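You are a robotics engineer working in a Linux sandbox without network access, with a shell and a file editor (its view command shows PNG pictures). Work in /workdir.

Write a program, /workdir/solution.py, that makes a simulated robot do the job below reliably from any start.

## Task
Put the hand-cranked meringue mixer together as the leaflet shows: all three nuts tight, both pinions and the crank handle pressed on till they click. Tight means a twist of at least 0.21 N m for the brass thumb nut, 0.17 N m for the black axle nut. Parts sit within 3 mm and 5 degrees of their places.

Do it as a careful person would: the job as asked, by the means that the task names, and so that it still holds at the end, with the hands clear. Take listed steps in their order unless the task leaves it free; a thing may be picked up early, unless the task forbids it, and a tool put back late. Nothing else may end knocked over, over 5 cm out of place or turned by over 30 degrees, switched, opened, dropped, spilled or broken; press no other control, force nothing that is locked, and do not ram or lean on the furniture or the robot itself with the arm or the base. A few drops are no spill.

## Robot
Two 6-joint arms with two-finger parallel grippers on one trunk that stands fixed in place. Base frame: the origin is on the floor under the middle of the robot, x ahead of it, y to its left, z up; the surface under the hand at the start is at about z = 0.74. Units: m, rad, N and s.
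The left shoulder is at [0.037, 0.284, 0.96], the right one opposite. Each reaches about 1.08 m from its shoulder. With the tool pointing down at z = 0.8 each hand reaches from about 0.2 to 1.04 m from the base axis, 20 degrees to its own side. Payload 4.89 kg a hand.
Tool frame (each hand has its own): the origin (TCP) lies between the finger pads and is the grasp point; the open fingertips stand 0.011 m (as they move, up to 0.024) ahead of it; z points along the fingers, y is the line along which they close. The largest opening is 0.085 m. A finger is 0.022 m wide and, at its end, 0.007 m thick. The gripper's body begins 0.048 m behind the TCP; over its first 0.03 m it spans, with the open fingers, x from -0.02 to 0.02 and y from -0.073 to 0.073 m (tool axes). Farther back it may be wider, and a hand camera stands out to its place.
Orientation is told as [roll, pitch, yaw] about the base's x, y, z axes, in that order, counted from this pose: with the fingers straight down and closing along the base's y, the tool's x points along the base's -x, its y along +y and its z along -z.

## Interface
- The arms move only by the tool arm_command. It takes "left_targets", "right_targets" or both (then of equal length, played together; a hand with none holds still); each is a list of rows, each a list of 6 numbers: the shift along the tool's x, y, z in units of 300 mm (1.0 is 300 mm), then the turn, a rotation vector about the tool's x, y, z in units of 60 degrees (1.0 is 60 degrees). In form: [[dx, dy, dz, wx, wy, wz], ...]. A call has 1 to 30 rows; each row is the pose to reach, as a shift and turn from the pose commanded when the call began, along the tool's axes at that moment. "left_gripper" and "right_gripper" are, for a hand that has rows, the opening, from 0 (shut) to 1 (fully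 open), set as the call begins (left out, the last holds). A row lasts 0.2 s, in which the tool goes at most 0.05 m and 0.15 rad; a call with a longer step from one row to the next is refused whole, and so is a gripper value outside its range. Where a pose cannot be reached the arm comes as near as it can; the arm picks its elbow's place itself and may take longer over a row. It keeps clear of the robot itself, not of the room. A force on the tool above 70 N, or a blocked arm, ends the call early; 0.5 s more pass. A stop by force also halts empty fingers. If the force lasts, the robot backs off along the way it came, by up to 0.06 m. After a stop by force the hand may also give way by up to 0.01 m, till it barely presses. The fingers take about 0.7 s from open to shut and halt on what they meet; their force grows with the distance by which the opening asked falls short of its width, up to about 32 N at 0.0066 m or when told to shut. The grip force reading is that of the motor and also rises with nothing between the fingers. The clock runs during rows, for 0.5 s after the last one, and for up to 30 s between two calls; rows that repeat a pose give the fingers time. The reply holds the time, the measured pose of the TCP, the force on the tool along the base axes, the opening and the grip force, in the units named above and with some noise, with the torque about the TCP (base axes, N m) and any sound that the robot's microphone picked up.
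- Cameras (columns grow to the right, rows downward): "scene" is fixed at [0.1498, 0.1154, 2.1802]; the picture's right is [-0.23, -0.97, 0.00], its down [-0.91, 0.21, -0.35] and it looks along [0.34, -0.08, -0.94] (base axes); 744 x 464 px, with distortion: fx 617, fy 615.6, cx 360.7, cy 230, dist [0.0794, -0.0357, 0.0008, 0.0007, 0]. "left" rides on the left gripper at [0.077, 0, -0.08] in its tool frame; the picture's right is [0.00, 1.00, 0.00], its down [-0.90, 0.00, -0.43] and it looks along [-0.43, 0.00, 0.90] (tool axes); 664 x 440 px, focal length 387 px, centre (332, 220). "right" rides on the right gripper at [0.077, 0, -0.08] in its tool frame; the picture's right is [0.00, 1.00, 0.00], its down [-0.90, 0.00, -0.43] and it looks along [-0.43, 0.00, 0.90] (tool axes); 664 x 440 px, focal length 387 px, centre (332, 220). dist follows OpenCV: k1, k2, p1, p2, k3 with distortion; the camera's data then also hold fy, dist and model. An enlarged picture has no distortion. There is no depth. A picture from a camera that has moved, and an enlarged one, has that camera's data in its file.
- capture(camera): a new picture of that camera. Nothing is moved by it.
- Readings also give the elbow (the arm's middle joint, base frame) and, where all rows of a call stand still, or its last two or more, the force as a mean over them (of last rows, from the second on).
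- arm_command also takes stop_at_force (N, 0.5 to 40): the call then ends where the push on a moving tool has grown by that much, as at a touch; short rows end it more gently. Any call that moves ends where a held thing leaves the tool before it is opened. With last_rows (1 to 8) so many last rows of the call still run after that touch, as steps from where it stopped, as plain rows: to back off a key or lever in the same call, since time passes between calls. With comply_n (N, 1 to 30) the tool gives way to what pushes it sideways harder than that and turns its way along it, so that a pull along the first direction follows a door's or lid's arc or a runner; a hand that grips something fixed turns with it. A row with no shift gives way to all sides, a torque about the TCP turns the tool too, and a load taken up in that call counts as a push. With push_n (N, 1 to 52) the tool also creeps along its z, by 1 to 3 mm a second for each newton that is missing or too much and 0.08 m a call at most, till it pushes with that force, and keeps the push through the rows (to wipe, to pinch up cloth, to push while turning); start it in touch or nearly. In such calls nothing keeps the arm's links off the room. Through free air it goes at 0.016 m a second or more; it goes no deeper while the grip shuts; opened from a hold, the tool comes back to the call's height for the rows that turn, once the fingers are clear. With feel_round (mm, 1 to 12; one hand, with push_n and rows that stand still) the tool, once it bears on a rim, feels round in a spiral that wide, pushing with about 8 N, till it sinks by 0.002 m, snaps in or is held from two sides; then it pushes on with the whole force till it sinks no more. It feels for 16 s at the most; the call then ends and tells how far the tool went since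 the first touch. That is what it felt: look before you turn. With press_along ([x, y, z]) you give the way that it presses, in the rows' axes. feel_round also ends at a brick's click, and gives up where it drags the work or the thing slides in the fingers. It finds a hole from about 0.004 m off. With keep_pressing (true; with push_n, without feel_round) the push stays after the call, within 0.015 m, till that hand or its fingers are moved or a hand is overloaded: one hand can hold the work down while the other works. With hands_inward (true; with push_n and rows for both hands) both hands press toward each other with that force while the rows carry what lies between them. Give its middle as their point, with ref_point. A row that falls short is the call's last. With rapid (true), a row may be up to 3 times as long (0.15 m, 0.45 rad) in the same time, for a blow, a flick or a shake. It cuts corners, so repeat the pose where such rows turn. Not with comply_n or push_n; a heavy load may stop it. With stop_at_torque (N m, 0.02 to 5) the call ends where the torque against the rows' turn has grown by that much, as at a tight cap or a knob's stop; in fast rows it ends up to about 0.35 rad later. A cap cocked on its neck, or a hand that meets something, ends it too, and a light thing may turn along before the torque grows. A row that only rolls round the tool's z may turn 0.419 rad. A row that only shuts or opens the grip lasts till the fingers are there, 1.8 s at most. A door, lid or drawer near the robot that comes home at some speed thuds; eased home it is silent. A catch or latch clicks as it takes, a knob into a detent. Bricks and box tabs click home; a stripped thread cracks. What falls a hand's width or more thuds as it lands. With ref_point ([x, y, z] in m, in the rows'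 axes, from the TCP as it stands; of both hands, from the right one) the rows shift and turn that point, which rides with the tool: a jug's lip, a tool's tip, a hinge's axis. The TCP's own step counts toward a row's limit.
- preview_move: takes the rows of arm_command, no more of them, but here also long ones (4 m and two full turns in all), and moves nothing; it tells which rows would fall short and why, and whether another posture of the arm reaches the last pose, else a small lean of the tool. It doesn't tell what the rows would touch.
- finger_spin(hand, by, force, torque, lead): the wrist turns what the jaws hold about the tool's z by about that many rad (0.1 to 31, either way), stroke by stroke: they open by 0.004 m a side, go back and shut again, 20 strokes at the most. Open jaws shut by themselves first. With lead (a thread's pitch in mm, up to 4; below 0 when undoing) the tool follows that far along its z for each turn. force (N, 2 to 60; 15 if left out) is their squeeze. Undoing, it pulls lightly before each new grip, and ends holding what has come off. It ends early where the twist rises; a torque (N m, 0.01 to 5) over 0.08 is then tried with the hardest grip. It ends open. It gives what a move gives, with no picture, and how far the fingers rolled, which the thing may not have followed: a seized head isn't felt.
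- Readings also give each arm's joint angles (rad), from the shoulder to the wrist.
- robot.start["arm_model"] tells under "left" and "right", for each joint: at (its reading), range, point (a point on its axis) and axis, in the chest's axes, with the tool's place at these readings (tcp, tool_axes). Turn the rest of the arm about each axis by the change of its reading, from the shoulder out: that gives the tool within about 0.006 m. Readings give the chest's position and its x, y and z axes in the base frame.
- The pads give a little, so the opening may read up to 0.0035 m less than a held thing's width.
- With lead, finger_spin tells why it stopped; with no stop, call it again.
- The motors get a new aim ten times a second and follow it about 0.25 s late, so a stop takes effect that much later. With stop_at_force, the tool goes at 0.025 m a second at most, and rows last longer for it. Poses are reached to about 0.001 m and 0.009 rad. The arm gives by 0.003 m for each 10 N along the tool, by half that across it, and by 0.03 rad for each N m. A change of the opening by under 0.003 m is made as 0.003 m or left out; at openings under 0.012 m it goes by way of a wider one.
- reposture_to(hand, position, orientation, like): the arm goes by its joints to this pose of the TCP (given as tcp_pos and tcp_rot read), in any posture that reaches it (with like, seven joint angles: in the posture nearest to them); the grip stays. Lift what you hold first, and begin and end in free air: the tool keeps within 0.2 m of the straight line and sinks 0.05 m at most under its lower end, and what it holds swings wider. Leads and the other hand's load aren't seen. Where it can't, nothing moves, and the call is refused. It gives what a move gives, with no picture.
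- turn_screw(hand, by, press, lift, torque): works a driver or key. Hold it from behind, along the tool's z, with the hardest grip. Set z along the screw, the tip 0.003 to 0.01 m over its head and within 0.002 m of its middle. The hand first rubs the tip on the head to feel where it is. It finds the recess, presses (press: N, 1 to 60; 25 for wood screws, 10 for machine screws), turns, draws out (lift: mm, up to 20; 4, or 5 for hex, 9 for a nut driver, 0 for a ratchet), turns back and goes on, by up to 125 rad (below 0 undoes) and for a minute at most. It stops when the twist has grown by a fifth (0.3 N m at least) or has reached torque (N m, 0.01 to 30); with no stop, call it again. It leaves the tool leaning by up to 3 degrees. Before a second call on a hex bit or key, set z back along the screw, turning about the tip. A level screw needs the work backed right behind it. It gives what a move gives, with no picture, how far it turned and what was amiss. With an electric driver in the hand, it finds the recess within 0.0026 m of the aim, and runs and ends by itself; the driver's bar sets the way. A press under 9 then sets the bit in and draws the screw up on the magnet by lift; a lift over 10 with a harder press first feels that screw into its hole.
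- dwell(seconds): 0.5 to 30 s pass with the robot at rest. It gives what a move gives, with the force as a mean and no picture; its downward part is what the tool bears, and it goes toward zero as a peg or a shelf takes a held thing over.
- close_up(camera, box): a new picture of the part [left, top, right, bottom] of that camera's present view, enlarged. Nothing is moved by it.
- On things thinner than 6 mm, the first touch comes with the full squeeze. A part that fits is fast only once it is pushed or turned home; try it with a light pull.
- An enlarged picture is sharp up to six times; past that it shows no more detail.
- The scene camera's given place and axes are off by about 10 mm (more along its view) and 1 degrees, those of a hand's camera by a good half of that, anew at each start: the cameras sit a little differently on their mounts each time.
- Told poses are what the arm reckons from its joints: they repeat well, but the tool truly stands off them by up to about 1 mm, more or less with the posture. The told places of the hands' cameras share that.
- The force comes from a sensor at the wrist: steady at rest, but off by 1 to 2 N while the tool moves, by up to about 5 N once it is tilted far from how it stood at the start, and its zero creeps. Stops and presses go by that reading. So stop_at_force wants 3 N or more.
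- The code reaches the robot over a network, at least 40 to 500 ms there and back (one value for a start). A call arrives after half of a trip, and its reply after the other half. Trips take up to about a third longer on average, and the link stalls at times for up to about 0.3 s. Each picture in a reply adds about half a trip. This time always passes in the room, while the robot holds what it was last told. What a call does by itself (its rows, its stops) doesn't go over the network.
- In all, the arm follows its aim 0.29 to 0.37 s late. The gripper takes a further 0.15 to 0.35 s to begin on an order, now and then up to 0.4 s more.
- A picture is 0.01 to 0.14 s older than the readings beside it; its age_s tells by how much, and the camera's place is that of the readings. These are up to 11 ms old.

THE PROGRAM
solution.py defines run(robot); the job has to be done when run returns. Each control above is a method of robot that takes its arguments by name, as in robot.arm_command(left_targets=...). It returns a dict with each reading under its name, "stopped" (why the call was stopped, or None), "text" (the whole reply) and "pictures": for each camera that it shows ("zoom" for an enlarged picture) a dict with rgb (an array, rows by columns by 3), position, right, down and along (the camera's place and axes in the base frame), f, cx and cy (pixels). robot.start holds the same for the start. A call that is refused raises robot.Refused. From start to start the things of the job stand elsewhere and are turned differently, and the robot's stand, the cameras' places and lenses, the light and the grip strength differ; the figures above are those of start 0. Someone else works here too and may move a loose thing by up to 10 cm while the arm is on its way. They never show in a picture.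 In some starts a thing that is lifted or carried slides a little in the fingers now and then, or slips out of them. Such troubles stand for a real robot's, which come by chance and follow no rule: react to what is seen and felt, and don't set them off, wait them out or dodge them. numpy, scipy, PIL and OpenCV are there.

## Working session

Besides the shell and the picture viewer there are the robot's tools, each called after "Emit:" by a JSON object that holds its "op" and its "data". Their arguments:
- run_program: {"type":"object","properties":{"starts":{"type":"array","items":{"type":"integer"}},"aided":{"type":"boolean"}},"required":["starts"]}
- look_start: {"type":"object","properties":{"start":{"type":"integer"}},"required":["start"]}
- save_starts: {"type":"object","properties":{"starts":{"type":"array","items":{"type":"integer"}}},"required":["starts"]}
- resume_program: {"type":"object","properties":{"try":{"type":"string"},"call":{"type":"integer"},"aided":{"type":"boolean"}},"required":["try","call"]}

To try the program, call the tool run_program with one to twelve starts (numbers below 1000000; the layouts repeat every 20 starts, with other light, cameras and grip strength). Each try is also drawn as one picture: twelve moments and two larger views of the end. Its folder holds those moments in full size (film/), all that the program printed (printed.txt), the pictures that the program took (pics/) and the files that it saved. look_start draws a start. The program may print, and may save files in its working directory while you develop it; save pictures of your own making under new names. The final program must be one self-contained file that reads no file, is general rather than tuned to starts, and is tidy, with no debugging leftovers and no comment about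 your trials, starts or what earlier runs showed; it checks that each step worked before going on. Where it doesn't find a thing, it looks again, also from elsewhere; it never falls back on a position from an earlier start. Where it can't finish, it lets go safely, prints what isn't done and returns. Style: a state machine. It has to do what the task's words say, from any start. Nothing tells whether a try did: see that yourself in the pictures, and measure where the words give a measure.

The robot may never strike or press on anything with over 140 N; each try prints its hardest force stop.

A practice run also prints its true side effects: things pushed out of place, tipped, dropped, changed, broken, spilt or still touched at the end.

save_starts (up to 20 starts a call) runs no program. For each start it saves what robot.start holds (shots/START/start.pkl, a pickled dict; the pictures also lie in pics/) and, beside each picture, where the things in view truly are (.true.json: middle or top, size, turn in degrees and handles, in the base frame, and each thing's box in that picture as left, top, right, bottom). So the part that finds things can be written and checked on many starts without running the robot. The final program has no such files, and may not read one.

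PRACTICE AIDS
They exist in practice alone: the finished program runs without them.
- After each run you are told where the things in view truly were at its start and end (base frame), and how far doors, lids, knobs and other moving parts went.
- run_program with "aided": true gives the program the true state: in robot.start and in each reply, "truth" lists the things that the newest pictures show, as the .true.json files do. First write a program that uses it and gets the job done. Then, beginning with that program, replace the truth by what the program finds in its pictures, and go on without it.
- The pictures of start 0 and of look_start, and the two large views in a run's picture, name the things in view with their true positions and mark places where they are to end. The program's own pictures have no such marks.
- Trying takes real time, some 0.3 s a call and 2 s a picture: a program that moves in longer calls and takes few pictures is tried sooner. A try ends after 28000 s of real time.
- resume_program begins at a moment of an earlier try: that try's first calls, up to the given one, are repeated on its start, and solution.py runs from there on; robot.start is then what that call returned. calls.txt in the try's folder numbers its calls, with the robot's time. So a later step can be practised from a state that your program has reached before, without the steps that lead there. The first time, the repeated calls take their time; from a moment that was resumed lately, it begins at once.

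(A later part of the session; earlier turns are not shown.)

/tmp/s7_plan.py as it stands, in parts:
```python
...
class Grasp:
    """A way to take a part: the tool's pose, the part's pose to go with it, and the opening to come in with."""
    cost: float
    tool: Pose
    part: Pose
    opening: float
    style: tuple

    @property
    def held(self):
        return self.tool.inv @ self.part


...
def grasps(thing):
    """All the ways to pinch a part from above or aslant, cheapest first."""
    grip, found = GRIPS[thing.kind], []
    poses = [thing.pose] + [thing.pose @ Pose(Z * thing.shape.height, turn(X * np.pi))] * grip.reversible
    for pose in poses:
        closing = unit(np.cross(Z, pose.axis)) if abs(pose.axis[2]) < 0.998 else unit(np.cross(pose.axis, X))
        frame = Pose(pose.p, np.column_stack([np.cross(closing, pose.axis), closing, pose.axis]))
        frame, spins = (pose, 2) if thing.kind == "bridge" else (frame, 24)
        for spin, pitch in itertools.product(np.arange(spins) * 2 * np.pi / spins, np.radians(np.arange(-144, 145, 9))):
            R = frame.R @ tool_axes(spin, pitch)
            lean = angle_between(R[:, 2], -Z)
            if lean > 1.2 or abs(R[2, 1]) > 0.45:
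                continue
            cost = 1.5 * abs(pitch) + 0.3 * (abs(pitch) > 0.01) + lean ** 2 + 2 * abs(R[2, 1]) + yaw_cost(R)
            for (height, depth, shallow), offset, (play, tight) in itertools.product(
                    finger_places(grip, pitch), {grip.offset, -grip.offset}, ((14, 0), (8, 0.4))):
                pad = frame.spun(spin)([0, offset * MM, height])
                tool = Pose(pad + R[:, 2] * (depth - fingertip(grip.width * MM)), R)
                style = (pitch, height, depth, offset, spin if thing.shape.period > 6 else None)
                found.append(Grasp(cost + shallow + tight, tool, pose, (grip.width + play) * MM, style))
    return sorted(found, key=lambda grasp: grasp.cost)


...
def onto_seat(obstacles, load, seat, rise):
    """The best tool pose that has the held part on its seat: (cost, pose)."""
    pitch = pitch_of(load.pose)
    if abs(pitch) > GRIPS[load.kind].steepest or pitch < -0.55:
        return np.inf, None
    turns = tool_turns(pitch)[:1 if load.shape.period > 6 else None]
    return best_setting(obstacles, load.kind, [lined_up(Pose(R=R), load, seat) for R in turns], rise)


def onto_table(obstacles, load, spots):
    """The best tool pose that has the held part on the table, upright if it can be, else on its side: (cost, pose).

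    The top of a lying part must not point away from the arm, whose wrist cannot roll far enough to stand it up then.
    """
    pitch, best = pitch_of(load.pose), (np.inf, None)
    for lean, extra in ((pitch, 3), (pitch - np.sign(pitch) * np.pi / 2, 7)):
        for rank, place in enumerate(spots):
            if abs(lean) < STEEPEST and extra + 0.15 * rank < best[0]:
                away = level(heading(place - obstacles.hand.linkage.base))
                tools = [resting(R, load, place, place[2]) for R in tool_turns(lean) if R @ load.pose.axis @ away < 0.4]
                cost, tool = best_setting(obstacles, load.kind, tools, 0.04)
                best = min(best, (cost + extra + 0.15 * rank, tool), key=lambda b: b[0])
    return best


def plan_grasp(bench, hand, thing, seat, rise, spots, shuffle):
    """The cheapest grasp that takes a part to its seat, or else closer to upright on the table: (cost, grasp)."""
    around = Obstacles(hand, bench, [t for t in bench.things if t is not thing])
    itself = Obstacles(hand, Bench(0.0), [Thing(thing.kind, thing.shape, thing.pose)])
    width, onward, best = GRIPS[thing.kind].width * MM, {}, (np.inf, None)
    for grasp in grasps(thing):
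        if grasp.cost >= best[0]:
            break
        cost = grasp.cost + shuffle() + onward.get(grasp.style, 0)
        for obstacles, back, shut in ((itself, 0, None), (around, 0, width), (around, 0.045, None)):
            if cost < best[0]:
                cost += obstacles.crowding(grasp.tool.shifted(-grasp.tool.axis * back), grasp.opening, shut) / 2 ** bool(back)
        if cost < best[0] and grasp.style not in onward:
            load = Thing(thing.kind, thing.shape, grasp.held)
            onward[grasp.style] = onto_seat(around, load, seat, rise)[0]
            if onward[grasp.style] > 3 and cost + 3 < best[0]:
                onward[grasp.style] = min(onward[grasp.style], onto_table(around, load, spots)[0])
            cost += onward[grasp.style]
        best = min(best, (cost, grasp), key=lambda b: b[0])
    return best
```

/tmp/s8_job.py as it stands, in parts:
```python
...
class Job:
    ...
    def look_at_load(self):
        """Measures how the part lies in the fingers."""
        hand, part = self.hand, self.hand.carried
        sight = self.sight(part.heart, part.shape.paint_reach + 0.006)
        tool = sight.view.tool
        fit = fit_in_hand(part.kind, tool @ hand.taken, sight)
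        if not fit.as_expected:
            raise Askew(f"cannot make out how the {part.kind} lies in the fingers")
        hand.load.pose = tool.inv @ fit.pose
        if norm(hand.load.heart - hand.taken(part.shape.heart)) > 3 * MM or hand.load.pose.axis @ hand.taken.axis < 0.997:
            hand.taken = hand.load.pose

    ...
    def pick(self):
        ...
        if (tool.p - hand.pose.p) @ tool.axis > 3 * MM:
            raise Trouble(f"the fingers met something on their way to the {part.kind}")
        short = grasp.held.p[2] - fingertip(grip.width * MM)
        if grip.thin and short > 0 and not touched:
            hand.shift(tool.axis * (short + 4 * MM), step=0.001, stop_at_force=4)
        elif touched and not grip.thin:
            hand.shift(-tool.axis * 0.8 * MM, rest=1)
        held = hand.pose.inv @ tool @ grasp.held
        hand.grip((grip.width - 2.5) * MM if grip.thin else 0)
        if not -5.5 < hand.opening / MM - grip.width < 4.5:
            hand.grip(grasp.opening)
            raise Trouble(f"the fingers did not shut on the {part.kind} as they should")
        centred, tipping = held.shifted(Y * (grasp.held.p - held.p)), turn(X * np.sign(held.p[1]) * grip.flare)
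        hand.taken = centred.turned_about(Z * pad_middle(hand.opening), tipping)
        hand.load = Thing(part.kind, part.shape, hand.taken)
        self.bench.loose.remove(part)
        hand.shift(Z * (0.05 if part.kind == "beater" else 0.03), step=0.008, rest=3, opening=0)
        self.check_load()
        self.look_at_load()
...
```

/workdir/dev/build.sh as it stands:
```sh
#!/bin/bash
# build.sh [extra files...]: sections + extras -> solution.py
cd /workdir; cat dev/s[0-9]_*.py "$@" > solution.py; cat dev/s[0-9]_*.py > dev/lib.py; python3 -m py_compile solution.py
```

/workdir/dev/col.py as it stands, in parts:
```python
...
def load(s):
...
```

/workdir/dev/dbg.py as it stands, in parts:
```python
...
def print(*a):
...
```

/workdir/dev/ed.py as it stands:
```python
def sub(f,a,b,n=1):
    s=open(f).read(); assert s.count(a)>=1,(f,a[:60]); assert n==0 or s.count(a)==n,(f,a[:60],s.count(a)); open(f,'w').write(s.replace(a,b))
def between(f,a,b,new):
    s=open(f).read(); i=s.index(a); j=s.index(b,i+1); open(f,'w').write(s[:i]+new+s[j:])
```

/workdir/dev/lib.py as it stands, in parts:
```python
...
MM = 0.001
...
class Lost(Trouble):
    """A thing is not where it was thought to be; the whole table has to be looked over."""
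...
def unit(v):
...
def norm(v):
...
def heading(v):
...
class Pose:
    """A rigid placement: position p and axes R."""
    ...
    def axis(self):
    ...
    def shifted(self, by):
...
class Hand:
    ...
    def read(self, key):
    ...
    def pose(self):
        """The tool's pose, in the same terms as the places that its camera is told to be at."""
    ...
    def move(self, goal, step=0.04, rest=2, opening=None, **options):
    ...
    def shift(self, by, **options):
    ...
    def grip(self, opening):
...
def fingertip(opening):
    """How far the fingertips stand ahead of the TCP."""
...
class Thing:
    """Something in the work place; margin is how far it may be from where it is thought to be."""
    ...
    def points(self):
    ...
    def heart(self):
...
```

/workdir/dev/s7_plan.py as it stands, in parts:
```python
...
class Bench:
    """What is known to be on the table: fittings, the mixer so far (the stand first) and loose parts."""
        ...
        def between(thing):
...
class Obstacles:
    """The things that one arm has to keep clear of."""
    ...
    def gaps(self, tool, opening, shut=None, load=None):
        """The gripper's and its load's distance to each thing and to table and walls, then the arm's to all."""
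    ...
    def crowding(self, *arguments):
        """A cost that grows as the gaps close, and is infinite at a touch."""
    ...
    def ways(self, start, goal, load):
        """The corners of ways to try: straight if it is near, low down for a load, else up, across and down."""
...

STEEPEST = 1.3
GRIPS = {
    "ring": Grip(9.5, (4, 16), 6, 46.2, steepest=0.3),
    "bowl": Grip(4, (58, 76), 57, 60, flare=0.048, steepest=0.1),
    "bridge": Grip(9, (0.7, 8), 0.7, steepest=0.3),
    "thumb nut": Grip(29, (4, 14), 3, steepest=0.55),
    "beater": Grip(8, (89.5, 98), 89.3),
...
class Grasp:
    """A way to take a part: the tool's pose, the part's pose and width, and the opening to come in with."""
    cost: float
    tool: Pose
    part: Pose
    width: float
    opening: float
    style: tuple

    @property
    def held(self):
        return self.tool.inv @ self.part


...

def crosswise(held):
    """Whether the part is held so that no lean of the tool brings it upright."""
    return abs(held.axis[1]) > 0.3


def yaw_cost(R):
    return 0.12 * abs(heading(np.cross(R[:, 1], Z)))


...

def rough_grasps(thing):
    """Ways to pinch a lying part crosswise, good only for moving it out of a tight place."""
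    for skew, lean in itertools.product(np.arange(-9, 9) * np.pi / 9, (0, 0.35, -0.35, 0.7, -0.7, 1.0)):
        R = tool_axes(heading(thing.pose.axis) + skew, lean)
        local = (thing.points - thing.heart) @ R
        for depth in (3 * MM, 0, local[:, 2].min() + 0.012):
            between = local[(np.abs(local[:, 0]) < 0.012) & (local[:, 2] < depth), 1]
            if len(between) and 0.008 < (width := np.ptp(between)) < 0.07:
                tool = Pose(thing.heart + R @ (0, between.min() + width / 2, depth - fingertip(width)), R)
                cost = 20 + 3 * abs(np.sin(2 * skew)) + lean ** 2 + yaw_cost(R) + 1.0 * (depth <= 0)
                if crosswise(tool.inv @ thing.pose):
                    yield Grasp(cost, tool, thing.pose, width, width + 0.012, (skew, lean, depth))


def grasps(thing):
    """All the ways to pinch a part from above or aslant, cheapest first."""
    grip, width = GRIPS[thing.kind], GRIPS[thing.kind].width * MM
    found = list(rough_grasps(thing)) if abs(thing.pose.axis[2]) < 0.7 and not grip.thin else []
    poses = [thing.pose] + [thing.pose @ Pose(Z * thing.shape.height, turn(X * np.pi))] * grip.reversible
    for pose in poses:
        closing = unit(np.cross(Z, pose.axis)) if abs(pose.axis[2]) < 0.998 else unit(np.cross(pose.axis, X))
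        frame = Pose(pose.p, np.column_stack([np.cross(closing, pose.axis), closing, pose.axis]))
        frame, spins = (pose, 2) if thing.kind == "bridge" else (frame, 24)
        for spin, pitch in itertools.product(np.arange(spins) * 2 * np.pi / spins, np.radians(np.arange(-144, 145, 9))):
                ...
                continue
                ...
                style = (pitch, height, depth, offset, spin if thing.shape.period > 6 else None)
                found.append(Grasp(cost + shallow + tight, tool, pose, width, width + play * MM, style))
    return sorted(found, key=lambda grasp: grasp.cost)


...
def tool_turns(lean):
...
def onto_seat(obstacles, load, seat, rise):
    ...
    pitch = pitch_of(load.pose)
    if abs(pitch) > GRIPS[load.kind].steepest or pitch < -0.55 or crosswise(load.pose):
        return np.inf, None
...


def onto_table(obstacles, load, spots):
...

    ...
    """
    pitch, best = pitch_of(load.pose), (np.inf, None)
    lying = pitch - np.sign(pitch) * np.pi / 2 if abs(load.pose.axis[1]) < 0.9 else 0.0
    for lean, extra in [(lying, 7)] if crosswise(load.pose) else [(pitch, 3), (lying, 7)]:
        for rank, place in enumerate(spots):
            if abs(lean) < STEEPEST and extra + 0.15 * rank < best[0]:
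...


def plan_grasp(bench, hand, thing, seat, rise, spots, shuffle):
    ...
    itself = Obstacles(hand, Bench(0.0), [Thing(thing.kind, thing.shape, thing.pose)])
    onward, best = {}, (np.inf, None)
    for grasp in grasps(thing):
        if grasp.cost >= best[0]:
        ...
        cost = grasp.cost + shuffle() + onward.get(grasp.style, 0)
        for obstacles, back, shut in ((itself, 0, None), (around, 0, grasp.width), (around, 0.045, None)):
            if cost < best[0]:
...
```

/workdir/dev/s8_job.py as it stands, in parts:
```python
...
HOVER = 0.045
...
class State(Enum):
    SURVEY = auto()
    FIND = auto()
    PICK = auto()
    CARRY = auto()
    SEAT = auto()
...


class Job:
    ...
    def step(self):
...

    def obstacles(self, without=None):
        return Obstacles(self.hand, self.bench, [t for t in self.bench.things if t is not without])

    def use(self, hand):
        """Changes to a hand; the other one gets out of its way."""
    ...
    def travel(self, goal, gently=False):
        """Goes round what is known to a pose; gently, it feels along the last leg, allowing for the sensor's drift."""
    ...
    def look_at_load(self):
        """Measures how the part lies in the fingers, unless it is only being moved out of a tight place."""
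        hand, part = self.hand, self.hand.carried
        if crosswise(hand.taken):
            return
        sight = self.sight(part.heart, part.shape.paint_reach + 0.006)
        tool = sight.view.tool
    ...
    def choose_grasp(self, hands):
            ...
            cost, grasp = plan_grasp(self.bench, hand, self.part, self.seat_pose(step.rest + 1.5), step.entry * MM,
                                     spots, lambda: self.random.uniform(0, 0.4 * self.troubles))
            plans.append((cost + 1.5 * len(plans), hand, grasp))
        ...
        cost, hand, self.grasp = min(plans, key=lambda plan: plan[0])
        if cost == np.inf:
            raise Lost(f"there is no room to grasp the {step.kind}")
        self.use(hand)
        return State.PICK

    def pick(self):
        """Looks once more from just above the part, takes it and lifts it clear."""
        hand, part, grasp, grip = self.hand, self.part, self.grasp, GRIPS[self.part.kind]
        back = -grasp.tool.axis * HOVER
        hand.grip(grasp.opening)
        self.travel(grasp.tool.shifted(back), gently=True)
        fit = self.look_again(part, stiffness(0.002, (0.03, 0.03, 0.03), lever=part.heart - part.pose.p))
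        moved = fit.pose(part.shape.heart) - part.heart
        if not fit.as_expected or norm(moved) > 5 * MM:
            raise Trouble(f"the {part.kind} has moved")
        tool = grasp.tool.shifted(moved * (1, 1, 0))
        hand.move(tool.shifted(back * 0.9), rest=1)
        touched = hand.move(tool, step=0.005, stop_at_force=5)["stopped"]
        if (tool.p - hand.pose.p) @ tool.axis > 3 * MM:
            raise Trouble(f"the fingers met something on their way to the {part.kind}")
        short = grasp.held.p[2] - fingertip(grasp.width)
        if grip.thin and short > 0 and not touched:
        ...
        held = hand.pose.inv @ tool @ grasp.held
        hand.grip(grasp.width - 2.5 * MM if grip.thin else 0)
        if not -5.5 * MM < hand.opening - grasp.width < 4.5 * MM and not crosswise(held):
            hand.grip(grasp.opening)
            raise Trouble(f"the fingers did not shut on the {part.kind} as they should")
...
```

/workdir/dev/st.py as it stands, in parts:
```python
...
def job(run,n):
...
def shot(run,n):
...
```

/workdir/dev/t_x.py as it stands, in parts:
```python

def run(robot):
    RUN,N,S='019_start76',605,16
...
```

```bash
cd /workdir/dev && mkdir -p old7 && cp s[0-9]_*.py old7/ && cat > a.py <<'E'
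from ed import *
f='s7_plan.py'
sub(f,'''"""A way to take a part: the tool's pose, the part's pose and width, and the opening to come in with."""''','''"""A way to take a part: the tool's pose, the part's pose to go with it, and the opening to come in with."""''')
sub(f,'''    part: Pose
    width: float
''','''    part: Pose
''')
between(f,'def crosswise(held):','def yaw_cost','')
between(f,'def rough_grasps(thing):','def grasps(thing)','')
sub(f,'''    grip, width = GRIPS[thing.kind], GRIPS[thing.kind].width * MM
    found = list(rough_grasps(thing)) if abs(thing.pose.axis[2]) < 0.7 and not grip.thin else []
''','''    grip, width, found = GRIPS[thing.kind], GRIPS[thing.kind].width * MM, []
''')
sub(f,'tool, pose, width, width + play * MM, style','tool, pose, width + play * MM, style')
sub(f,' or pitch < -0.55 or crosswise(load.pose):',' or pitch < -0.55:')
sub(f,'''    lying = pitch - np.sign(pitch) * np.pi / 2 if abs(load.pose.axis[1]) < 0.9 else 0.0
    for lean, extra in [(lying, 7)] if crosswise(load.pose) else [(pitch, 3), (lying, 7)]:
''','''    for lean, extra in ((pitch, 3), (pitch - np.sign(pitch) * np.pi / 2, 7)):
''')
sub(f,'    onward, best = {}, (np.inf, None)\n','    width, onward, best = GRIPS[thing.kind].width * MM, {}, (np.inf, None)\n')
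sub(f,'(around, 0, grasp.width)','(around, 0, width)')
s=open(f).read()
s+='''

def rakes(thing, others):
    """Strokes of the shut fingers across a part, cheapest first: (cost, the tool over its middle, direction)."""
    bottom, top = np.percentile(thing.points[:, 2], (0, 100))
    walls, found = others[others[:, 2] > bottom + 4 * MM, :2], []
    for way in map(level, np.arange(16) * np.pi / 8):
        room = norm(walls - (thing.heart + way * STROKE)[:2]).min() - thing.shape.paint_reach
        for lean, share in itertools.product((0, 0.35, -0.35, 0.7, -0.7, 1.0), (0.3, 0.55, 0.8)):
            for R in tool_turns(lean) if room > 0.01 else []:
                lowest_edge = R @ (np.sign(lean) * 0.011, 0, fingertip(0))
                tool = Pose(np.append(thing.heart[:2], bottom + share * (top - bottom)) - lowest_edge, R)
                askew = abs(np.sin(2 * heading(way @ R)))
                found.append((3 * share + lean ** 2 + askew + yaw_cost(R) - 30 * min(room, 0.07), tool, way))
    return sorted(found, key=lambda rake: rake[0])


def plan_rake(bench, hand, thing, shuffle):
    """The best way to draw a part out of a place too tight for a grasp: (cost, the tool behind it, stroke)."""
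    around = Obstacles(hand, bench, [t for t in bench.things if t is not thing])
    itself = Obstacles(hand, Bench(0.0), [Thing(thing.kind, thing.shape, thing.pose)])
    best = (np.inf, None, None)
    for cost, over, way in rakes(thing, around.points):
        if cost >= best[0]:
            break
        pushed = Thing(thing.kind, thing.shape, over.inv @ thing.pose.shifted(Z * 5 * MM))
        if any(around.gaps(over.shifted(way * STROKE * t), 0, None, pushed).min() < 0 for t in (1, 0.7, 0.4)):
            continue
        behind = (over.shifted(-way * back) for back in np.arange(0.006, 0.06, 0.003))
        if tool := next((t for t in behind if itself.gaps(t, 0)[0] > 1.5 * MM), None):
            cost += shuffle() + sum(around.crowding(t, 0) for t in (tool, over, tool.shifted(-tool.axis * 0.045)))
            best = min(best, (cost, tool, over.p + way * STROKE - tool.p), key=lambda b: b[0])
    return best
'''
s=s.replace('STEEPEST = 1.3\n','STEEPEST = 1.3\nSTROKE = 0.06\n')
open(f,'w').write(s)
f='s8_job.py'
sub(f,'''"""Measures how the part lies in the fingers, unless it is only being moved out of a tight place."""
        hand, part = self.hand, self.hand.carried
        if crosswise(hand.taken):
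            return
''','''"""Measures how the part lies in the fingers."""
        hand, part = self.hand, self.hand.carried
''')
sub(f,'fingertip(grasp.width)','fingertip(grip.width * MM)')
sub(f,'''        hand.grip(grasp.width - 2.5 * MM if grip.thin else 0)
        if not -5.5 * MM < hand.opening - grasp.width < 4.5 * MM and not crosswise(held):
''','''        hand.grip((grip.width - 2.5) * MM if grip.thin else 0)
        if not -5.5 < hand.opening / MM - grip.width < 4.5:
''')
sub(f,'    FIND = auto()\n','    FIND = auto()\n    RAKE = auto()\n')
sub(f,'''                                     spots, lambda: self.random.uniform(0, 0.4 * self.troubles))''','''                                     spots, self.shuffle)''')
sub(f,'''        if cost == np.inf:
            raise Lost(f"there is no room to grasp the {step.kind}")
        self.use(hand)
        return State.PICK
''','''        if cost == np.inf:
            return State.RAKE
        self.use(hand)
        return State.PICK

    def rake(self):
        """Draws a part that the fingers cannot get round into the open."""
        for hand in sorted(self.hands, key=lambda h: h is not self.hand):
            _, tool, stroke = plan_rake(self.bench, hand, self.part, self.shuffle)
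            if tool:
                self.use(hand)
                hand.grip(0)
                self.travel(tool.shifted(-tool.axis * HOVER), gently=True)
                if not hand.move(tool, step=0.005, stop_at_force=5)["stopped"]:
                    hand.shift(stroke, step=0.005, stop_at_force=8)
                break
        raise Lost(f"there was no room to grasp the {self.step.kind}")
''')
sub(f,'''    def obstacles(self, without=None):''','''    def shuffle(self):
        """A chance cost, so that a step which keeps failing is tried in other ways."""
        return self.random.uniform(0, 0.4 * self.troubles)

    def obstacles(self, without=None):''')
E
python3 a.py && ./build.sh && cat > a.py <<'E'
from st import *
J=job('019_start76',605); B=J.bench
for run,n in (('019_start76',129),('020_start76',6),('020_start76',19)):
    d=shot(run,n)
    part=[t for t in B.loose if t.kind=='handle'][0]; part.pose=d['fit']; part.margin=.0008
    print(part.pose.p,part.pose.axis,part.heart)
    J.part=part
    for hand in J.hands[::-1]:
        t0=time.time()
        cost,tool,stroke=plan_rake(B,hand,part,lambda:0)
        print(hand.name,cost,tool and (tool.p,tool.axis,tool.R[:,1],stroke, tool(Z*.024)),time.time()-t0)
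L=B.leaflet; print(L.points.min(0),L.points.max(0))
E
python3 a.py
```

```text
[ 0.8848 -0.193   0.747 ] [ 0.7998 -0.5841  0.1381] [ 0.9087 -0.2104  0.7512]
right 2.888170947135817 (array([ 0.8873, -0.2201,  0.7788]), array([ 0.2425,  0.2425, -0.9394]), array([-0.7071,  0.7071,  0.    ]), array([ 0.0637, -0.0264,  0.    ]), array([ 0.8931, -0.2143,  0.7562])) 24.432350158691406
left inf None 14.821409940719604
[ 0.8731 -0.183   0.7468] [ 0.9114 -0.3909  0.1287] [ 0.9003 -0.1947  0.7507]
right inf None 22.04924726486206
left inf None 13.264018058776855
[ 0.8652 -0.1677  0.7498] [ 0.9663 -0.2569  0.0169] [ 0.8941 -0.1753  0.7503]
right inf None 10.741786003112793
left inf None 7.7505879402160645
[ 0.8287 -0.1823  0.74  ] [1.0101 0.2528 0.999 ]
```

```bash
cd /workdir/dev && cat > a.py <<'E'
from ed import *
f='s7_plan.py'
s=open(f).read()
s=s[:s.index('def rakes(thing, others)')]+'''def rakes(thing, obstacles):
    """Strokes of the shut fingers that bring a part into the open, cheapest first: (cost, the tool on it, stroke)."""
    bottom, top = np.percentile(thing.points[:, 2], (0, 100))
    walls, found = obstacles.points[obstacles.points[:, 2] > bottom + 4 * MM], []

    def tightness(place):
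        room = np.min(norm((walls - place)[:, :2]) - 0.35 * np.minimum(walls[:, 2] - bottom, 0.12))
        return max(0.04 - room, 0) + 0.5 * max(norm((place - obstacles.hand.linkage.base)[:2]) - 0.83, 0)

    for way, length in itertools.product(map(level, np.arange(16) * np.pi / 8), (0.05, 0.1)):
        if (gain := tightness(thing.heart) - tightness(thing.heart + way * length)) > 0.015:
            for lean, share in itertools.product((0, 0.35, -0.35, 0.7, -0.7), (0.3, 0.55, 0.8)):
                for R in tool_turns(lean):
                    lowest_edge = R @ (np.sign(lean) * 0.011, 0, fingertip(0))
                    tool = Pose(np.append(thing.heart[:2], bottom + share * (top - bottom)) - lowest_edge, R)
                    cost = 3 * share + lean ** 2 + abs(np.sin(2 * heading(way @ R))) + yaw_cost(R) - 40 * gain
                    found.append((cost + 5 * length, tool, way * length))
    return sorted(found, key=lambda rake: rake[0])


def plan_rake(bench, hand, thing, shuffle):
    """The best way to draw a part out of a place too tight for a grasp: (cost, the tool behind it, stroke)."""
    around = Obstacles(hand, bench, [t for t in bench.things if t is not thing])
    itself = Obstacles(hand, Bench(0.0), [Thing(thing.kind, thing.shape, thing.pose)])
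    best = (np.inf, None, None)
    for cost, on, stroke in rakes(thing, around):
        if cost >= best[0]:
            break
        pushed = Thing(thing.kind, thing.shape, on.inv @ thing.pose.shifted(Z * 5 * MM))
        if all(around.gaps(on.shifted(stroke * t), 0, None, pushed * 1 if t else None).min() > 0 for t in (0, 1, 0.7, 0.4)):
            behind = (on.shifted(-unit(stroke) * back) for back in np.arange(0.006, 0.06, 0.003))
            if tool := next((t for t in behind if itself.gaps(t, 0)[0] > 1.5 * MM), None):
                cost += shuffle() + around.crowding(tool, 0) + around.crowding(tool.shifted(-tool.axis * 0.045), 0)
                best = min(best, (cost, tool, on.p + stroke - tool.p), key=lambda b: b[0])
    return best
'''.replace('pushed * 1 if','pushed if')
s=s.replace('STROKE = 0.06\n','')
open(f,'w').write(s)
E
python3 a.py && ./build.sh && cat > a.py <<'E'
from st import *
J=job('019_start76',605); B=J.bench
for run,n in (('019_start76',129),('020_start76',6),('020_start76',19)):
    d=shot(run,n)
    part=[t for t in B.loose if t.kind=='handle'][0]; part.pose=d['fit']; part.margin=.0008
    print(part.pose.p,part.pose.axis,part.heart)
    J.part=part
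    for hand in J.hands[::-1]:
        t0=time.time()
        cost,tool,stroke=plan_rake(B,hand,part,lambda:0)
        print(hand.name,cost,tool and (tool.p,tool.axis,tool.R[:,1],stroke, tool(Z*.024)),time.time()-t0)
L=B.leaflet; print(L.points.min(0),L.points.max(0))
E
python3 a.py
```

```text
[ 0.8848 -0.193   0.747 ] [ 0.7998 -0.5841  0.1381] [ 0.9087 -0.2104  0.7512]
right 1.4495656935146113 (array([ 0.9466, -0.2276,  0.7723]), array([ 0.1312,  0.3168, -0.9394]), array([-0.9239,  0.3827,  0.    ]), array([-0.095,  0.   ,  0.   ]), array([ 0.9498, -0.22  ,  0.7498])) 15.042996883392334
left inf None 13.144259929656982
[ 0.8731 -0.183   0.7468] [ 0.9114 -0.3909  0.1287] [ 0.9003 -0.1947  0.7507]
right inf None 29.20693325996399
left inf None 19.566041946411133
[ 0.8652 -0.1677  0.7498] [ 0.9663 -0.2569  0.0169] [ 0.8941 -0.1753  0.7503]
right inf None 22.75416350364685
left inf None 18.45078158378601
[ 0.8287 -0.1823  0.74  ] [1.0101 0.2528 0.999 ]
```

```bash
cd /workdir && dev/build.sh dev/dbg.py dev/trace.py dev/t_x.py
```

```text
(no output)
```

Emit:
{"op": "resume_program", "data": {"try": "019_start76", "call": 605}}

```text
start 76: the program ran to its end; ended at 2912 s after 446 calls; force stops 0; side effects: none; picture: runs/021_start76/film.png
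truly, at the start (base frame, m): beater stand middle [0.605, 0.03, 0.801], turned -90.0 degrees; bowl ring middle [0.546, 0.225, 0.757], turned 152.0 degrees; copper bowl middle [0.588, 0.44, 0.787], turned 101.0 degrees; bridge middle [0.725, 0.301, 0.786], turned -93.0 degrees; balloon beater middle [0.779, -0.044, 0.759], turned 8.0 degrees; balloon beater middle [0.802, -0.238, 0.798], turned -143.0 degrees; spacer middle [0.603, -0.164, 0.755], turned 123.0 degrees; big gear middle [0.588, -0.381, 0.763], turned -143.0 degrees; washer middle [0.695, -0.215, 0.759], turned 90.0 degrees; brass thumb nut middle [0.623, -0.257, 0.756], turned 39.0 degrees; pinion middle [0.705, -0.075, 0.746], turned 153.0 degrees; brass thumb nut middle [0.612, -0.121, 0.756], turned -10.0 degrees; pinion middle [0.704, -0.261, 0.755], turned 12.0 degrees; black axle nut middle [0.773, -0.399, 0.753], turned 19.0 degrees; crank handle middle [0.871, -0.403, 0.75], turned -60.0 degrees; drying board middle [0.644, 0.306, 0.749], turned -93.0 degrees
truly, at the end (base frame, m): beater stand middle [0.605, 0.03, 0.801], turned -90.0 degrees; bowl ring middle [0.605, 0.03, 0.764], turned 107.0 degrees; copper bowl middle [0.605, 0.031, 0.8], turned 78.0 degrees; bridge middle [0.621, 0.03, 0.87], turned -90.0 degrees; balloon beater middle [0.605, 0.006, 0.822], turned -17.0 degrees; balloon beater middle [0.605, 0.054, 0.822], turned -145.0 degrees; big gear middle [0.651, 0.03, 0.877], turned -88.0 degrees; brass thumb nut middle [0.605, -0.056, 0.857], turned 17.0 degrees; pinion middle [0.605, 0.006, 0.867], turned 77.0 degrees; brass thumb nut middle [0.605, 0.116, 0.857], turned 93.0 degrees; pinion middle [0.605, 0.054, 0.867], turned 42.0 degrees; black axle nut middle [0.651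, 0.03, 0.897], turned -80.0 degrees; crank handle middle [0.872, -0.198, 0.75], turned 63.0 degrees; drying board middle [0.644, 0.306, 0.749], turned -93.0 degrees; drying board middle [0.67, -0.25, 0.761], turned -90.0 degrees
done 13/14 ['13:rake: there was no room to grasp the handle', '13:rake: there was no room to grasp the handle', '13:rake: there was no room to grasp the handle', '13:rake: there was no room to grasp the handle', '13:find: the handle has been taken up several times to no avail', '13:rake: there was no room to grasp the handle', '13:rake: there was no room to grasp the handle', '13:rake: there was no room to grasp the handle', '13:rake: there was no room to grasp the handle', '13:find: the handle has been taken up several times to no avail', '13:rake: there was no room to grasp the handle']
```

```bash
cd /workdir; cut -c1-220 runs/021_start76/log.txt | head -50
```

```text
[1764s #0] FIND handle (13) left
    o001_ref_gear s=0.83 c=0.87 n=371 d=[0.1, 0.9, 0.4] r=[0.1, -0.2, 0.4]
    o002_find_handle s=0.89 c=0.69 n=336 at=[907.3, -209.4, 752.2] tilt=82 d=[-0.7, -1.9, 3.3]
[1784s #9] RAKE handle (13) right
    #11 arm_command {'stop_at_force': np.float64(9.972470794604472)} p=[941.1, -241.7, 816.2] F=[0.4, 1.2, -0.3] o=0.0  
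    #12 arm_command {'stop_at_force': 5} p=[946.5, -227.1, 772.8] F=[0.5, 1.1, -0.5] o=0.0  
    #13 arm_command {'stop_at_force': 8} p=[905.5, -227.6, 773.4] F=[0.1, 0.8, -0.6] o=0.0 stopped in row 11 (right hand): the force on the tool changed by as mu 
  !! Lost there was no room to grasp the handle
[1821s #13] RECOVER handle (13) right
Trying again: there was no room to grasp the handle.
[1823s #14] SURVEY handle (13) right
    table 0.7393 [[0.2, -0.72], [1.03, 0.77]] [[-0.1, 0.1, -0.1], [-0.0, -0.1, -0.3]] stand [604.6, 29.7, 739.3] -0.1 [('handle', [873.7, -200.7])]
[1892s #53] FIND handle (13) left
    o004_ref_gear s=0.81 c=0.87 n=383 d=[0.4, -0.3, 0.5] r=[0.1, -0.1, -0.1]
    o005_find_handle s=0.87 c=0.68 n=292 at=[872.5, -200.6, 750.6] tilt=84 d=[0.4, -0.9, 0.2]
[1916s #62] RAKE handle (13) right
  !! Lost there was no room to grasp the handle
[1916s #62] RECOVER handle (13) right
Trying again: there was no room to grasp the handle.
[1948s #63] SURVEY handle (13) right
    table 0.7405 [[0.2, -0.72], [1.03, 0.77]] [[-0.1, 0.1, -0.1], [-0.0, -0.1, -0.3]] stand [605.2, 31.1, 740.5] -0.1 [('handle', [874.2, -202.1])]
[2020s #104] FIND handle (13) left
    o007_ref_gear s=0.83 c=0.84 n=393 d=[-1.4, -0.9, -0.1] r=[0.1, 0.4, 0.1]
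    o008_find_handle s=0.85 c=0.66 n=336 at=[872.3, -201.3, 751.9] tilt=82 d=[-0.3, -0.3, 0.0]
[2044s #113] RAKE handle (13) right
    #116 arm_command {'stop_at_force': np.float64(7.016571382936461)} p=[837.4, -213.6, 822.4] F=[0.4, 0.9, -0.2] o=0.0  
    #117 arm_command {'stop_at_force': 5} p=[847.9, -202.8, 779.9] F=[-0.1, 0.7, -0.2] o=0.0  
    #118 arm_command {'stop_at_force': 8} p=[931.1, -285.8, 779.7] F=[0.1, 1.2, -0.5] o=0.0  
  !! Lost there was no room to grasp the handle
[2094s #118] RECOVER handle (13) right
Trying again: there was no room to grasp the handle.
[2096s #119] SURVEY handle (13) right
    table 0.7399 [[0.2, -0.72], [1.03, 0.77]] [[-0.1, 0.1, -0.1], [-0.0, -0.1, -0.3]] stand [605.0, 29.2, 739.9] -0.1 [('handle', [873.4, -199.7])]
[2170s #160] FIND handle (13) left
    o010_ref_gear s=0.82 c=0.87 n=381 d=[0.2, 1.6, 0.3] r=[-0.2, -0.1, -0.1]
    o011_find_handle s=0.88 c=0.71 n=304 at=[871.9, -199.1, 750.2] tilt=85 d=[0.1, -0.3, -1.0]
[2193s #169] RAKE handle (13) right
  !! Lost there was no room to grasp the handle
[2193s #169] RECOVER handle (13) right
Trying again: there was no room to grasp the handle.
[2225s #170] SURVEY handle (13) right
    table 0.7397 [[0.2, -0.72], [1.03, 0.77]] [[-0.1, 0.1, -0.1], [-0.0, -0.1, -0.3]] stand [604.6, 30.3, 739.7] -0.0 [('handle', [873.9, -199.0])]
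[2293s #209] FIND handle (13) left
    o013_ref_gear s=0.82 c=0.84 n=390 d=[0.3, -1.2, 0.2] r=[0.0, 0.1, -0.0]
    o014_find_handle s=0.88 c=0.68 n=303 at=[871.9, -199.0, 750.3] tilt=85 d=[-0.3, -0.8, 0.8]
  !! Trouble the handle has been taken up several times to no avail
[2316s #218] RECOVER handle (13) right
Trying again: the handle has been taken up several times to no avail.
[2318s #219] FIND handle (13) right
    o016_ref_gear s=0.85 c=0.88 n=396 d=[-0.1, -1.9, -0.3] r=[-0.3, 0.1, -0.0]
```

```bash
cd /workdir && python3 - <<'E'
import cv2,numpy as np
d='runs/021_start76/'
ims=[cv2.imread(d+n) for n in ('o002_find_handle.jpg','o003_find_handle.jpg','o005_find_handle.jpg','o006_find_handle.jpg')]
ims=[cv2.resize(i,(600,398)) for i in ims]
cv2.imwrite('v/a.png',np.vstack([np.hstack(ims[:2]),np.hstack(ims[2:])]))
E
ls runs/021_start76/pics | head -30; ls runs/021_start76/film
```

```text
1002_right.json
1002_right.png
1004_right.json
1004_right.png
1006_right.json
1006_right.png
1008_right.json
1008_right.png
1010_right.json
1010_right.png
1012_right.json
1012_right.png
1014_right.json
1014_right.png
1016_right.json
1016_right.png
1018_right.json
1018_right.png
1022_left.json
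1022_left.png
1024_left.json
1024_left.png
1026_left.json
1026_left.png
1028_left.json
1028_left.png
1030_left.json
1030_left.png
1032_left.json
1032_left.png
00_1763s.png
01_1857s.png
02_1955s.png
03_2077s.png
04_2189s.png
05_2306s.png
06_2306s.png
07_2427s.png
08_2557s.png
09_2692s.png
10_2834s.png
11_2912s.png
```

View /workdir/v/a.png

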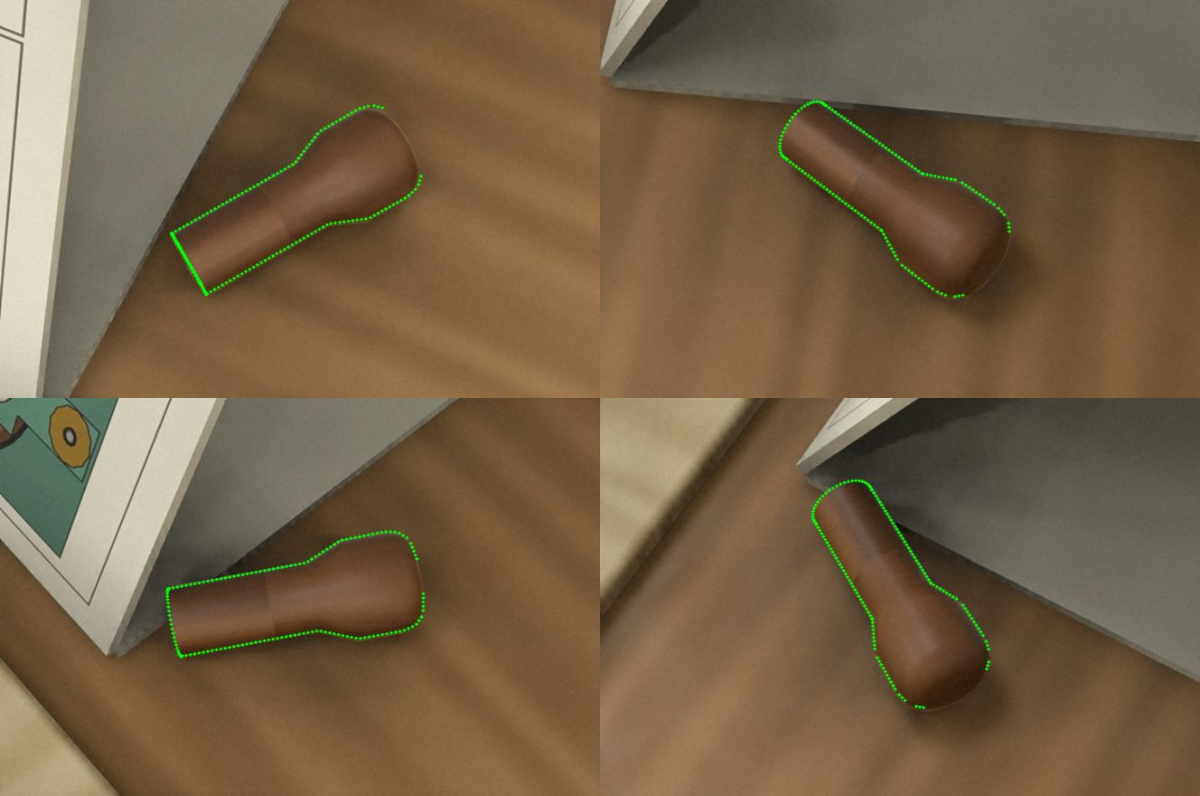

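```bash
cd /workdir/dev && cat > a.py <<'E'
from ed import *
f='s7_plan.py'
s=open(f).read()
s=s[:s.index('def rakes(thing, obstacles)')]+'''def rakes(thing, obstacles):
    """Strokes of the shut fingers that lead a part into the open, cheapest first: (cost, the tool on it, way)."""
    bottom, top = np.percentile(thing.points[:, 2], (0, 100))
    walls, found = obstacles.points[obstacles.points[:, 2] > bottom + 4 * MM], []
    aim = thing.pose(Z * np.mean(GRIPS[thing.kind].band) * MM)

    def room(place):
        return np.min(norm((walls - place)[:, :2]) - 0.35 * np.minimum(walls[:, 2] - bottom, 0.12))

    for way in map(level, np.arange(16) * np.pi / 8):
        gain = min(room(aim + way * STROKE * t) - room(aim) for t in (0.4, 1)) / (0.4 * STROKE)
        for lean, share in itertools.product((0, 0.35, -0.35, 0.7, -0.7), (0.3, 0.55, 0.8)):
            for R in tool_turns(lean) if gain > 0.4 else []:
                lowest_edge = R @ (-np.sign(lean) * 0.011, 0, fingertip(0))
                tool = Pose(np.append(aim[:2], bottom + share * (top - bottom)) - lowest_edge, R)
                askew = abs(np.sin(2 * heading(way @ R)))
                found.append((3 * (share - gain) + lean ** 2 + askew + yaw_cost(R), tool, way))
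    return sorted(found, key=lambda rake: rake[0])


def plan_rake(bench, hand, thing, shuffle):
    """The best way to draw a part out of a place too tight for a grasp: (cost, the tool behind it, stroke)."""
    around = Obstacles(hand, bench, [t for t in bench.things if t is not thing])
    itself = Obstacles(hand, Bench(0.0), [Thing(thing.kind, thing.shape, thing.pose)])
    best = (np.inf, None, None)
    for cost, on, way in rakes(thing, around):
        if cost >= best[0]:
            break
        pushed = Thing(thing.kind, thing.shape, on.inv @ thing.pose.shifted(Z * 5 * MM))
        if all(around.gaps(on.shifted(way * STROKE * t), 0, None, pushed).min() > 0 for t in (0.4, 0.7, 1)):
            behind = (on.shifted(-way * back) for back in np.arange(0.006, 0.06, 0.002))
            if tool := next((t for t in behind if itself.gaps(t, 0)[0] > 1 * MM), None):
                cost += shuffle() + around.crowding(tool, 0) + around.crowding(tool.shifted(-tool.axis * 0.045), 0)
                best = min(best, (cost, tool, on.p + way * STROKE - tool.p), key=lambda b: b[0])
    return best
'''
s=s.replace('STEEPEST = 1.3\n','STEEPEST = 1.3\nSTROKE = 0.05\n')
open(f,'w').write(s)
E
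python3 a.py && ./build.sh && cat > a.py <<'E'
from st import *
J=job('019_start76',605); B=J.bench
for run,n in (('019_start76',129),('020_start76',6),('020_start76',19),('021_start76',5)):
    d=shot(run,n)
    part=[t for t in B.loose if t.kind=='handle'][0]; part.pose=d['fit']; part.margin=.0008
    print(part.pose.p,part.pose.axis,part.heart)
    J.part=part
    for hand in J.hands[1:]:
        t0=time.time()
        cost,tool,stroke=plan_rake(B,hand,part,lambda:0)
        print(hand.name,cost,tool and (tool.p,tool.axis,tool.R[:,1],stroke, tool(Z*.024)),time.time()-t0)
E
python3 a.py
```

```text
[ 0.8848 -0.193   0.747 ] [ 0.7998 -0.5841  0.1381] [ 0.9087 -0.2104  0.7512]
right -0.1843892347795998 (array([ 0.9212, -0.2086,  0.779 ]), array([ 0.    ,  0.6442, -0.7648]), array([-1.,  0.,  0.]), array([ 0.   , -0.068,  0.   ]), array([ 0.9212, -0.1931,  0.7606])) 5.955674648284912
[ 0.8731 -0.183   0.7468] [ 0.9114 -0.3909  0.1287] [ 0.9003 -0.1947  0.7507]
right inf None 15.344104528427124
[ 0.8652 -0.1677  0.7498] [ 0.9663 -0.2569  0.0169] [ 0.8941 -0.1753  0.7503]
right inf None 10.836130142211914
[ 0.8491 -0.1855  0.7475] [ 0.8353 -0.5384  0.1109] [ 0.8741 -0.2016  0.7508]
right 1.6484851625432142 (array([ 0.889 , -0.2054,  0.7848]), array([ 0.2465,  0.5952, -0.7648]), array([-0.9239,  0.3827,  0.    ]), array([-0.0237, -0.0573,  0.    ]), array([ 0.8949, -0.1911,  0.7665])) 23.679561614990234
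```

```bash
cd /workdir && sed -i 's/^def run(robot):/SEARCHES=3\ndef run(robot):/' dev/t_x.py && dev/build.sh dev/dbg.py dev/trace.py dev/t_x.py
```

```text
(no output)
```

Emit:
{"op": "resume_program", "data": {"try": "019_start76", "call": 605}}

```text
start 76: the program ran to its end; ended at 2029 s after 119 calls; force stops 0; side effects: none; picture: runs/022_start76/film.png
truly, at the start (base frame, m): beater stand middle [0.605, 0.03, 0.801], turned -90.0 degrees; bowl ring middle [0.546, 0.225, 0.757], turned 152.0 degrees; copper bowl middle [0.588, 0.44, 0.787], turned 101.0 degrees; bridge middle [0.725, 0.301, 0.786], turned -93.0 degrees; balloon beater middle [0.779, -0.044, 0.759], turned 8.0 degrees; balloon beater middle [0.802, -0.238, 0.798], turned -143.0 degrees; spacer middle [0.603, -0.164, 0.755], turned 123.0 degrees; big gear middle [0.588, -0.381, 0.763], turned -143.0 degrees; washer middle [0.695, -0.215, 0.759], turned 90.0 degrees; brass thumb nut middle [0.623, -0.257, 0.756], turned 39.0 degrees; pinion middle [0.705, -0.075, 0.746], turned 153.0 degrees; brass thumb nut middle [0.612, -0.121, 0.756], turned -10.0 degrees; pinion middle [0.704, -0.261, 0.755], turned 12.0 degrees; black axle nut middle [0.773, -0.399, 0.753], turned 19.0 degrees; crank handle middle [0.871, -0.403, 0.75], turned -60.0 degrees; drying board middle [0.644, 0.306, 0.749], turned -93.0 degrees
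truly, at the end (base frame, m): beater stand middle [0.605, 0.03, 0.801], turned -90.0 degrees; bowl ring middle [0.605, 0.03, 0.764], turned 107.0 degrees; copper bowl middle [0.605, 0.031, 0.8], turned 78.0 degrees; bridge middle [0.621, 0.03, 0.87], turned -90.0 degrees; balloon beater middle [0.605, 0.006, 0.822], turned -17.0 degrees; balloon beater middle [0.605, 0.054, 0.822], turned -145.0 degrees; big gear middle [0.651, 0.03, 0.877], turned -88.0 degrees; brass thumb nut middle [0.605, -0.056, 0.857], turned 17.0 degrees; pinion middle [0.605, 0.006, 0.867], turned 77.0 degrees; brass thumb nut middle [0.605, 0.116, 0.857], turned 93.0 degrees; pinion middle [0.605, 0.054, 0.867], turned 42.0 degrees; black axle nut middle [0.651, 0.03, 0.897], turned -80.0 degrees; crank handle middle [0.682, 0.031, 0.899], turned -60.0 degrees; drying board middle [0.644, 0.306, 0.749], turned -93.0 degrees; drying board middle [0.67, -0.25, 0.761], turned -90.0 degrees
done 14/14 ['13:rake: there was no room to grasp the handle']
```

```bash
cd /workdir && cut -c1-200 runs/022_start76/log.txt
```

```text
[1764s #0] FIND handle (13) left
    o001_ref_gear s=0.83 c=0.87 n=371 d=[0.1, 0.9, 0.4] r=[0.1, -0.2, 0.4]
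    o002_find_handle s=0.88 c=0.70 n=336 at=[907.3, -209.3, 751.9] tilt=82 d=[-0.7, -1.8, 3.0]
[1784s #9] RAKE handle (13) right
    #11 arm_command {'stop_at_force': np.float64(11.931146282497943)} p=[921.4, -237.4, 814.5] F=[0.7, 0.9, -1.1] o=0.0  
    #12 arm_command {'stop_at_force': 5} p=[921.5, -208.5, 780.1] F=[0.7, 0.6, -1.0] o=0.0  
    #13 arm_command {'stop_at_force': 8} p=[921.0, -227.3, 780.5] F=[0.6, 0.4, -1.3] o=0.0 stopped in row 6 (right hand): the force on the tool changed by as muc 
  !! Lost there was no room to grasp the handle
[1810s #13] RECOVER handle (13) right
Trying again: there was no room to grasp the handle.
[1812s #14] SURVEY handle (13) right
    table 0.7408 [[0.2, -0.72], [1.03, 0.77]] [[-0.1, 0.1, -0.1], [-0.0, -0.1, -0.3]] stand [605.3, 31.1, 740.8] -0.2 [('handle', [902.7, -226.9])]
[1884s #53] FIND handle (13) left
    o004_ref_gear s=0.87 c=0.90 n=395 d=[-0.8, -1.8, 0.0] r=[-0.1, 0.1, 0.0]
    o005_find_handle s=0.91 c=0.73 n=336 at=[900.8, -227.0, 749.9] tilt=84 d=[-0.4, -1.2, 1.0]
    grasp right pitch=72 lean=19 yaw=144 h=[49.0, 3.0] o=0.0305 cpu=9
[1908s #62] PICK handle (13) right
    #64 arm_command {'stop_at_force': np.float64(10.502257804805128)} p=[919.4, -261.0, 814.5] F=[0.6, 0.5, -0.8] o=0.0299  
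    o007_ref_handle s=0.89 c=0.61 n=136 d=[0.1, 0.0, -0.0] r=[0.1, 0.2, 0.0]
    #67 arm_command {'stop_at_force': 5} p=[918.1, -246.6, 771.6] F=[0.0, 0.8, -0.9] o=0.0299  
    o008_hand_handle s=0.78 c=0.32 n=111 d=[0.7, -0.3, -0.6] r=[1.1, -0.2, -0.6] heart=[-17.8, -0.4, 26.1] pitch=72.3 o=0.0223
[1933s #70] CARRY handle (13) right
[1933s #70] SET_DOWN handle (13) right
    #73 arm_command {'stop_at_force': np.float64(7.035739827429645)} p=[606.6, -257.1, 828.9] F=[-0.8, -1.3, -0.7] o=0.0223   load=[-93.0, -280.5, -99.4]
    o009_hand_handle s=0.96 c=0.18 n=110 d=[0.9, -0.2, -0.6] r=[0.4, 0.1, -0.6] heart=[-17.5, -0.3, 26.1] pitch=71.9 o=0.0223
    #76 arm_command {'stop_at_force': 4} p=[605.9, -256.5, 804.6] F=[-0.9, -1.2, 0.6] o=0.0223 stopped in row 7 (right hand): the force on the tool changed by as muc  load=[-93.6, -280.0, -123.5]
[1950s #78] FIND handle (13) right
    o010_ref_gear s=0.82 c=0.86 n=382 d=[-0.6, -1.6, -0.4] r=[-0.1, 0.3, -0.0]
    o011_find_handle s=0.92 c=0.43 n=241 at=[587.4, -249.2, 776.3] tilt=0 d=[-0.4, 0.4, -1.7]
    grasp right pitch=0 lean=0 yaw=-0 h=[45.5, 8.5] o=0.0365 cpu=2
[1968s #86] PICK handle (13) right
    #88 arm_command {'stop_at_force': np.float64(8.709547004802586)} p=[587.3, -248.9, 854.0] F=[-0.3, 1.1, 0.2] o=0.0368  
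    o013_ref_handle s=0.86 c=0.44 n=118 d=[0.2, -0.2, -0.1] r=[0.1, 0.3, -0.0]
    #91 arm_command {'stop_at_force': 5} p=[588.4, -249.1, 809.1] F=[0.2, 0.7, 0.1] o=0.0368  
    o014_hand_handle s=0.97 c=0.53 n=119 d=[0.3, -0.3, -1.0] r=[0.1, -0.0, -0.2] heart=[1.1, -0.4, 29.9] pitch=-0.1 o=0.0229
[1985s #94] CARRY handle (13) right
    #96 arm_command {'stop_at_force': np.float64(7.02284860500372)} p=[681.9, 29.2, 964.4] F=[-0.3, 0.8, 0.1] o=0.0229   load=[0.1, -0.4, 31.6]
    o015_hand_handle s=0.91 c=0.64 n=119 d=[0.2, -0.4, -0.8] r=[0.4, 0.0, -0.1] heart=[1.0, -0.5, 30.1] pitch=-0.2 o=0.0229
    o016_ref_gear s=0.78 c=0.86 n=232 d=[0.5, -0.1, -0.4] r=[0.1, 0.2, -0.0]
[1994s #98] SEAT handle (13) right
    #101 arm_command {'stop_at_force': 4} p=[682.7, 28.6, 932.2] F=[-0.2, 0.8, 1.2] o=0.0229 stopped in row 10 (right hand): the force on the tool changed by as mu  load=[0.8, -0.3, -0.3]
[2005s #103] CHECK handle (13) right
    o017_ref_handle s=0.80 c=0.56 n=115 d=[-0.1, 0.4, 0.6] r=[0.3, 0.3, 0.0]
[2005s #104] PRESS handle (13) right
    #106 arm_command {'stop_at_force': np.float64(7.08188291771459)} p=[681.3, 28.5, 977.0] F=[-0.2, 0.8, 0.1] o=0.0  
    #108 arm_command {'stop_at_force': 4} p=[681.5, 28.6, 950.8] F=[0.0, 0.5, 1.0] o=0.0 stopped in row 10 (right hand): the force on the tool changed by as mu 
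    #109 arm_command {'push_n': 12} p=[682.0, 28.7, 950.3] F=[0.2, 0.6, 11.2] o=0.0  
    #110 arm_command {'push_n': 20} p=[682.9, 29.4, 949.0] F=[1.2, -0.6, 19.9] o=0.0  ['heard: snap']
    o018_ref_gear s=0.91 c=0.83 n=163 d=[0.4, 0.2, -0.2] r=[-0.0, 0.1, 0.2]
    o019_ref_handle s=0.72 c=0.65 n=96 d=[-0.1, 0.5, -0.3] r=[-0.2, -0.1, -0.0]
[2022s #115] ADVANCE handle (13) right
[2022s #115] PARK handle (14) right
The mixer is assembled.
```

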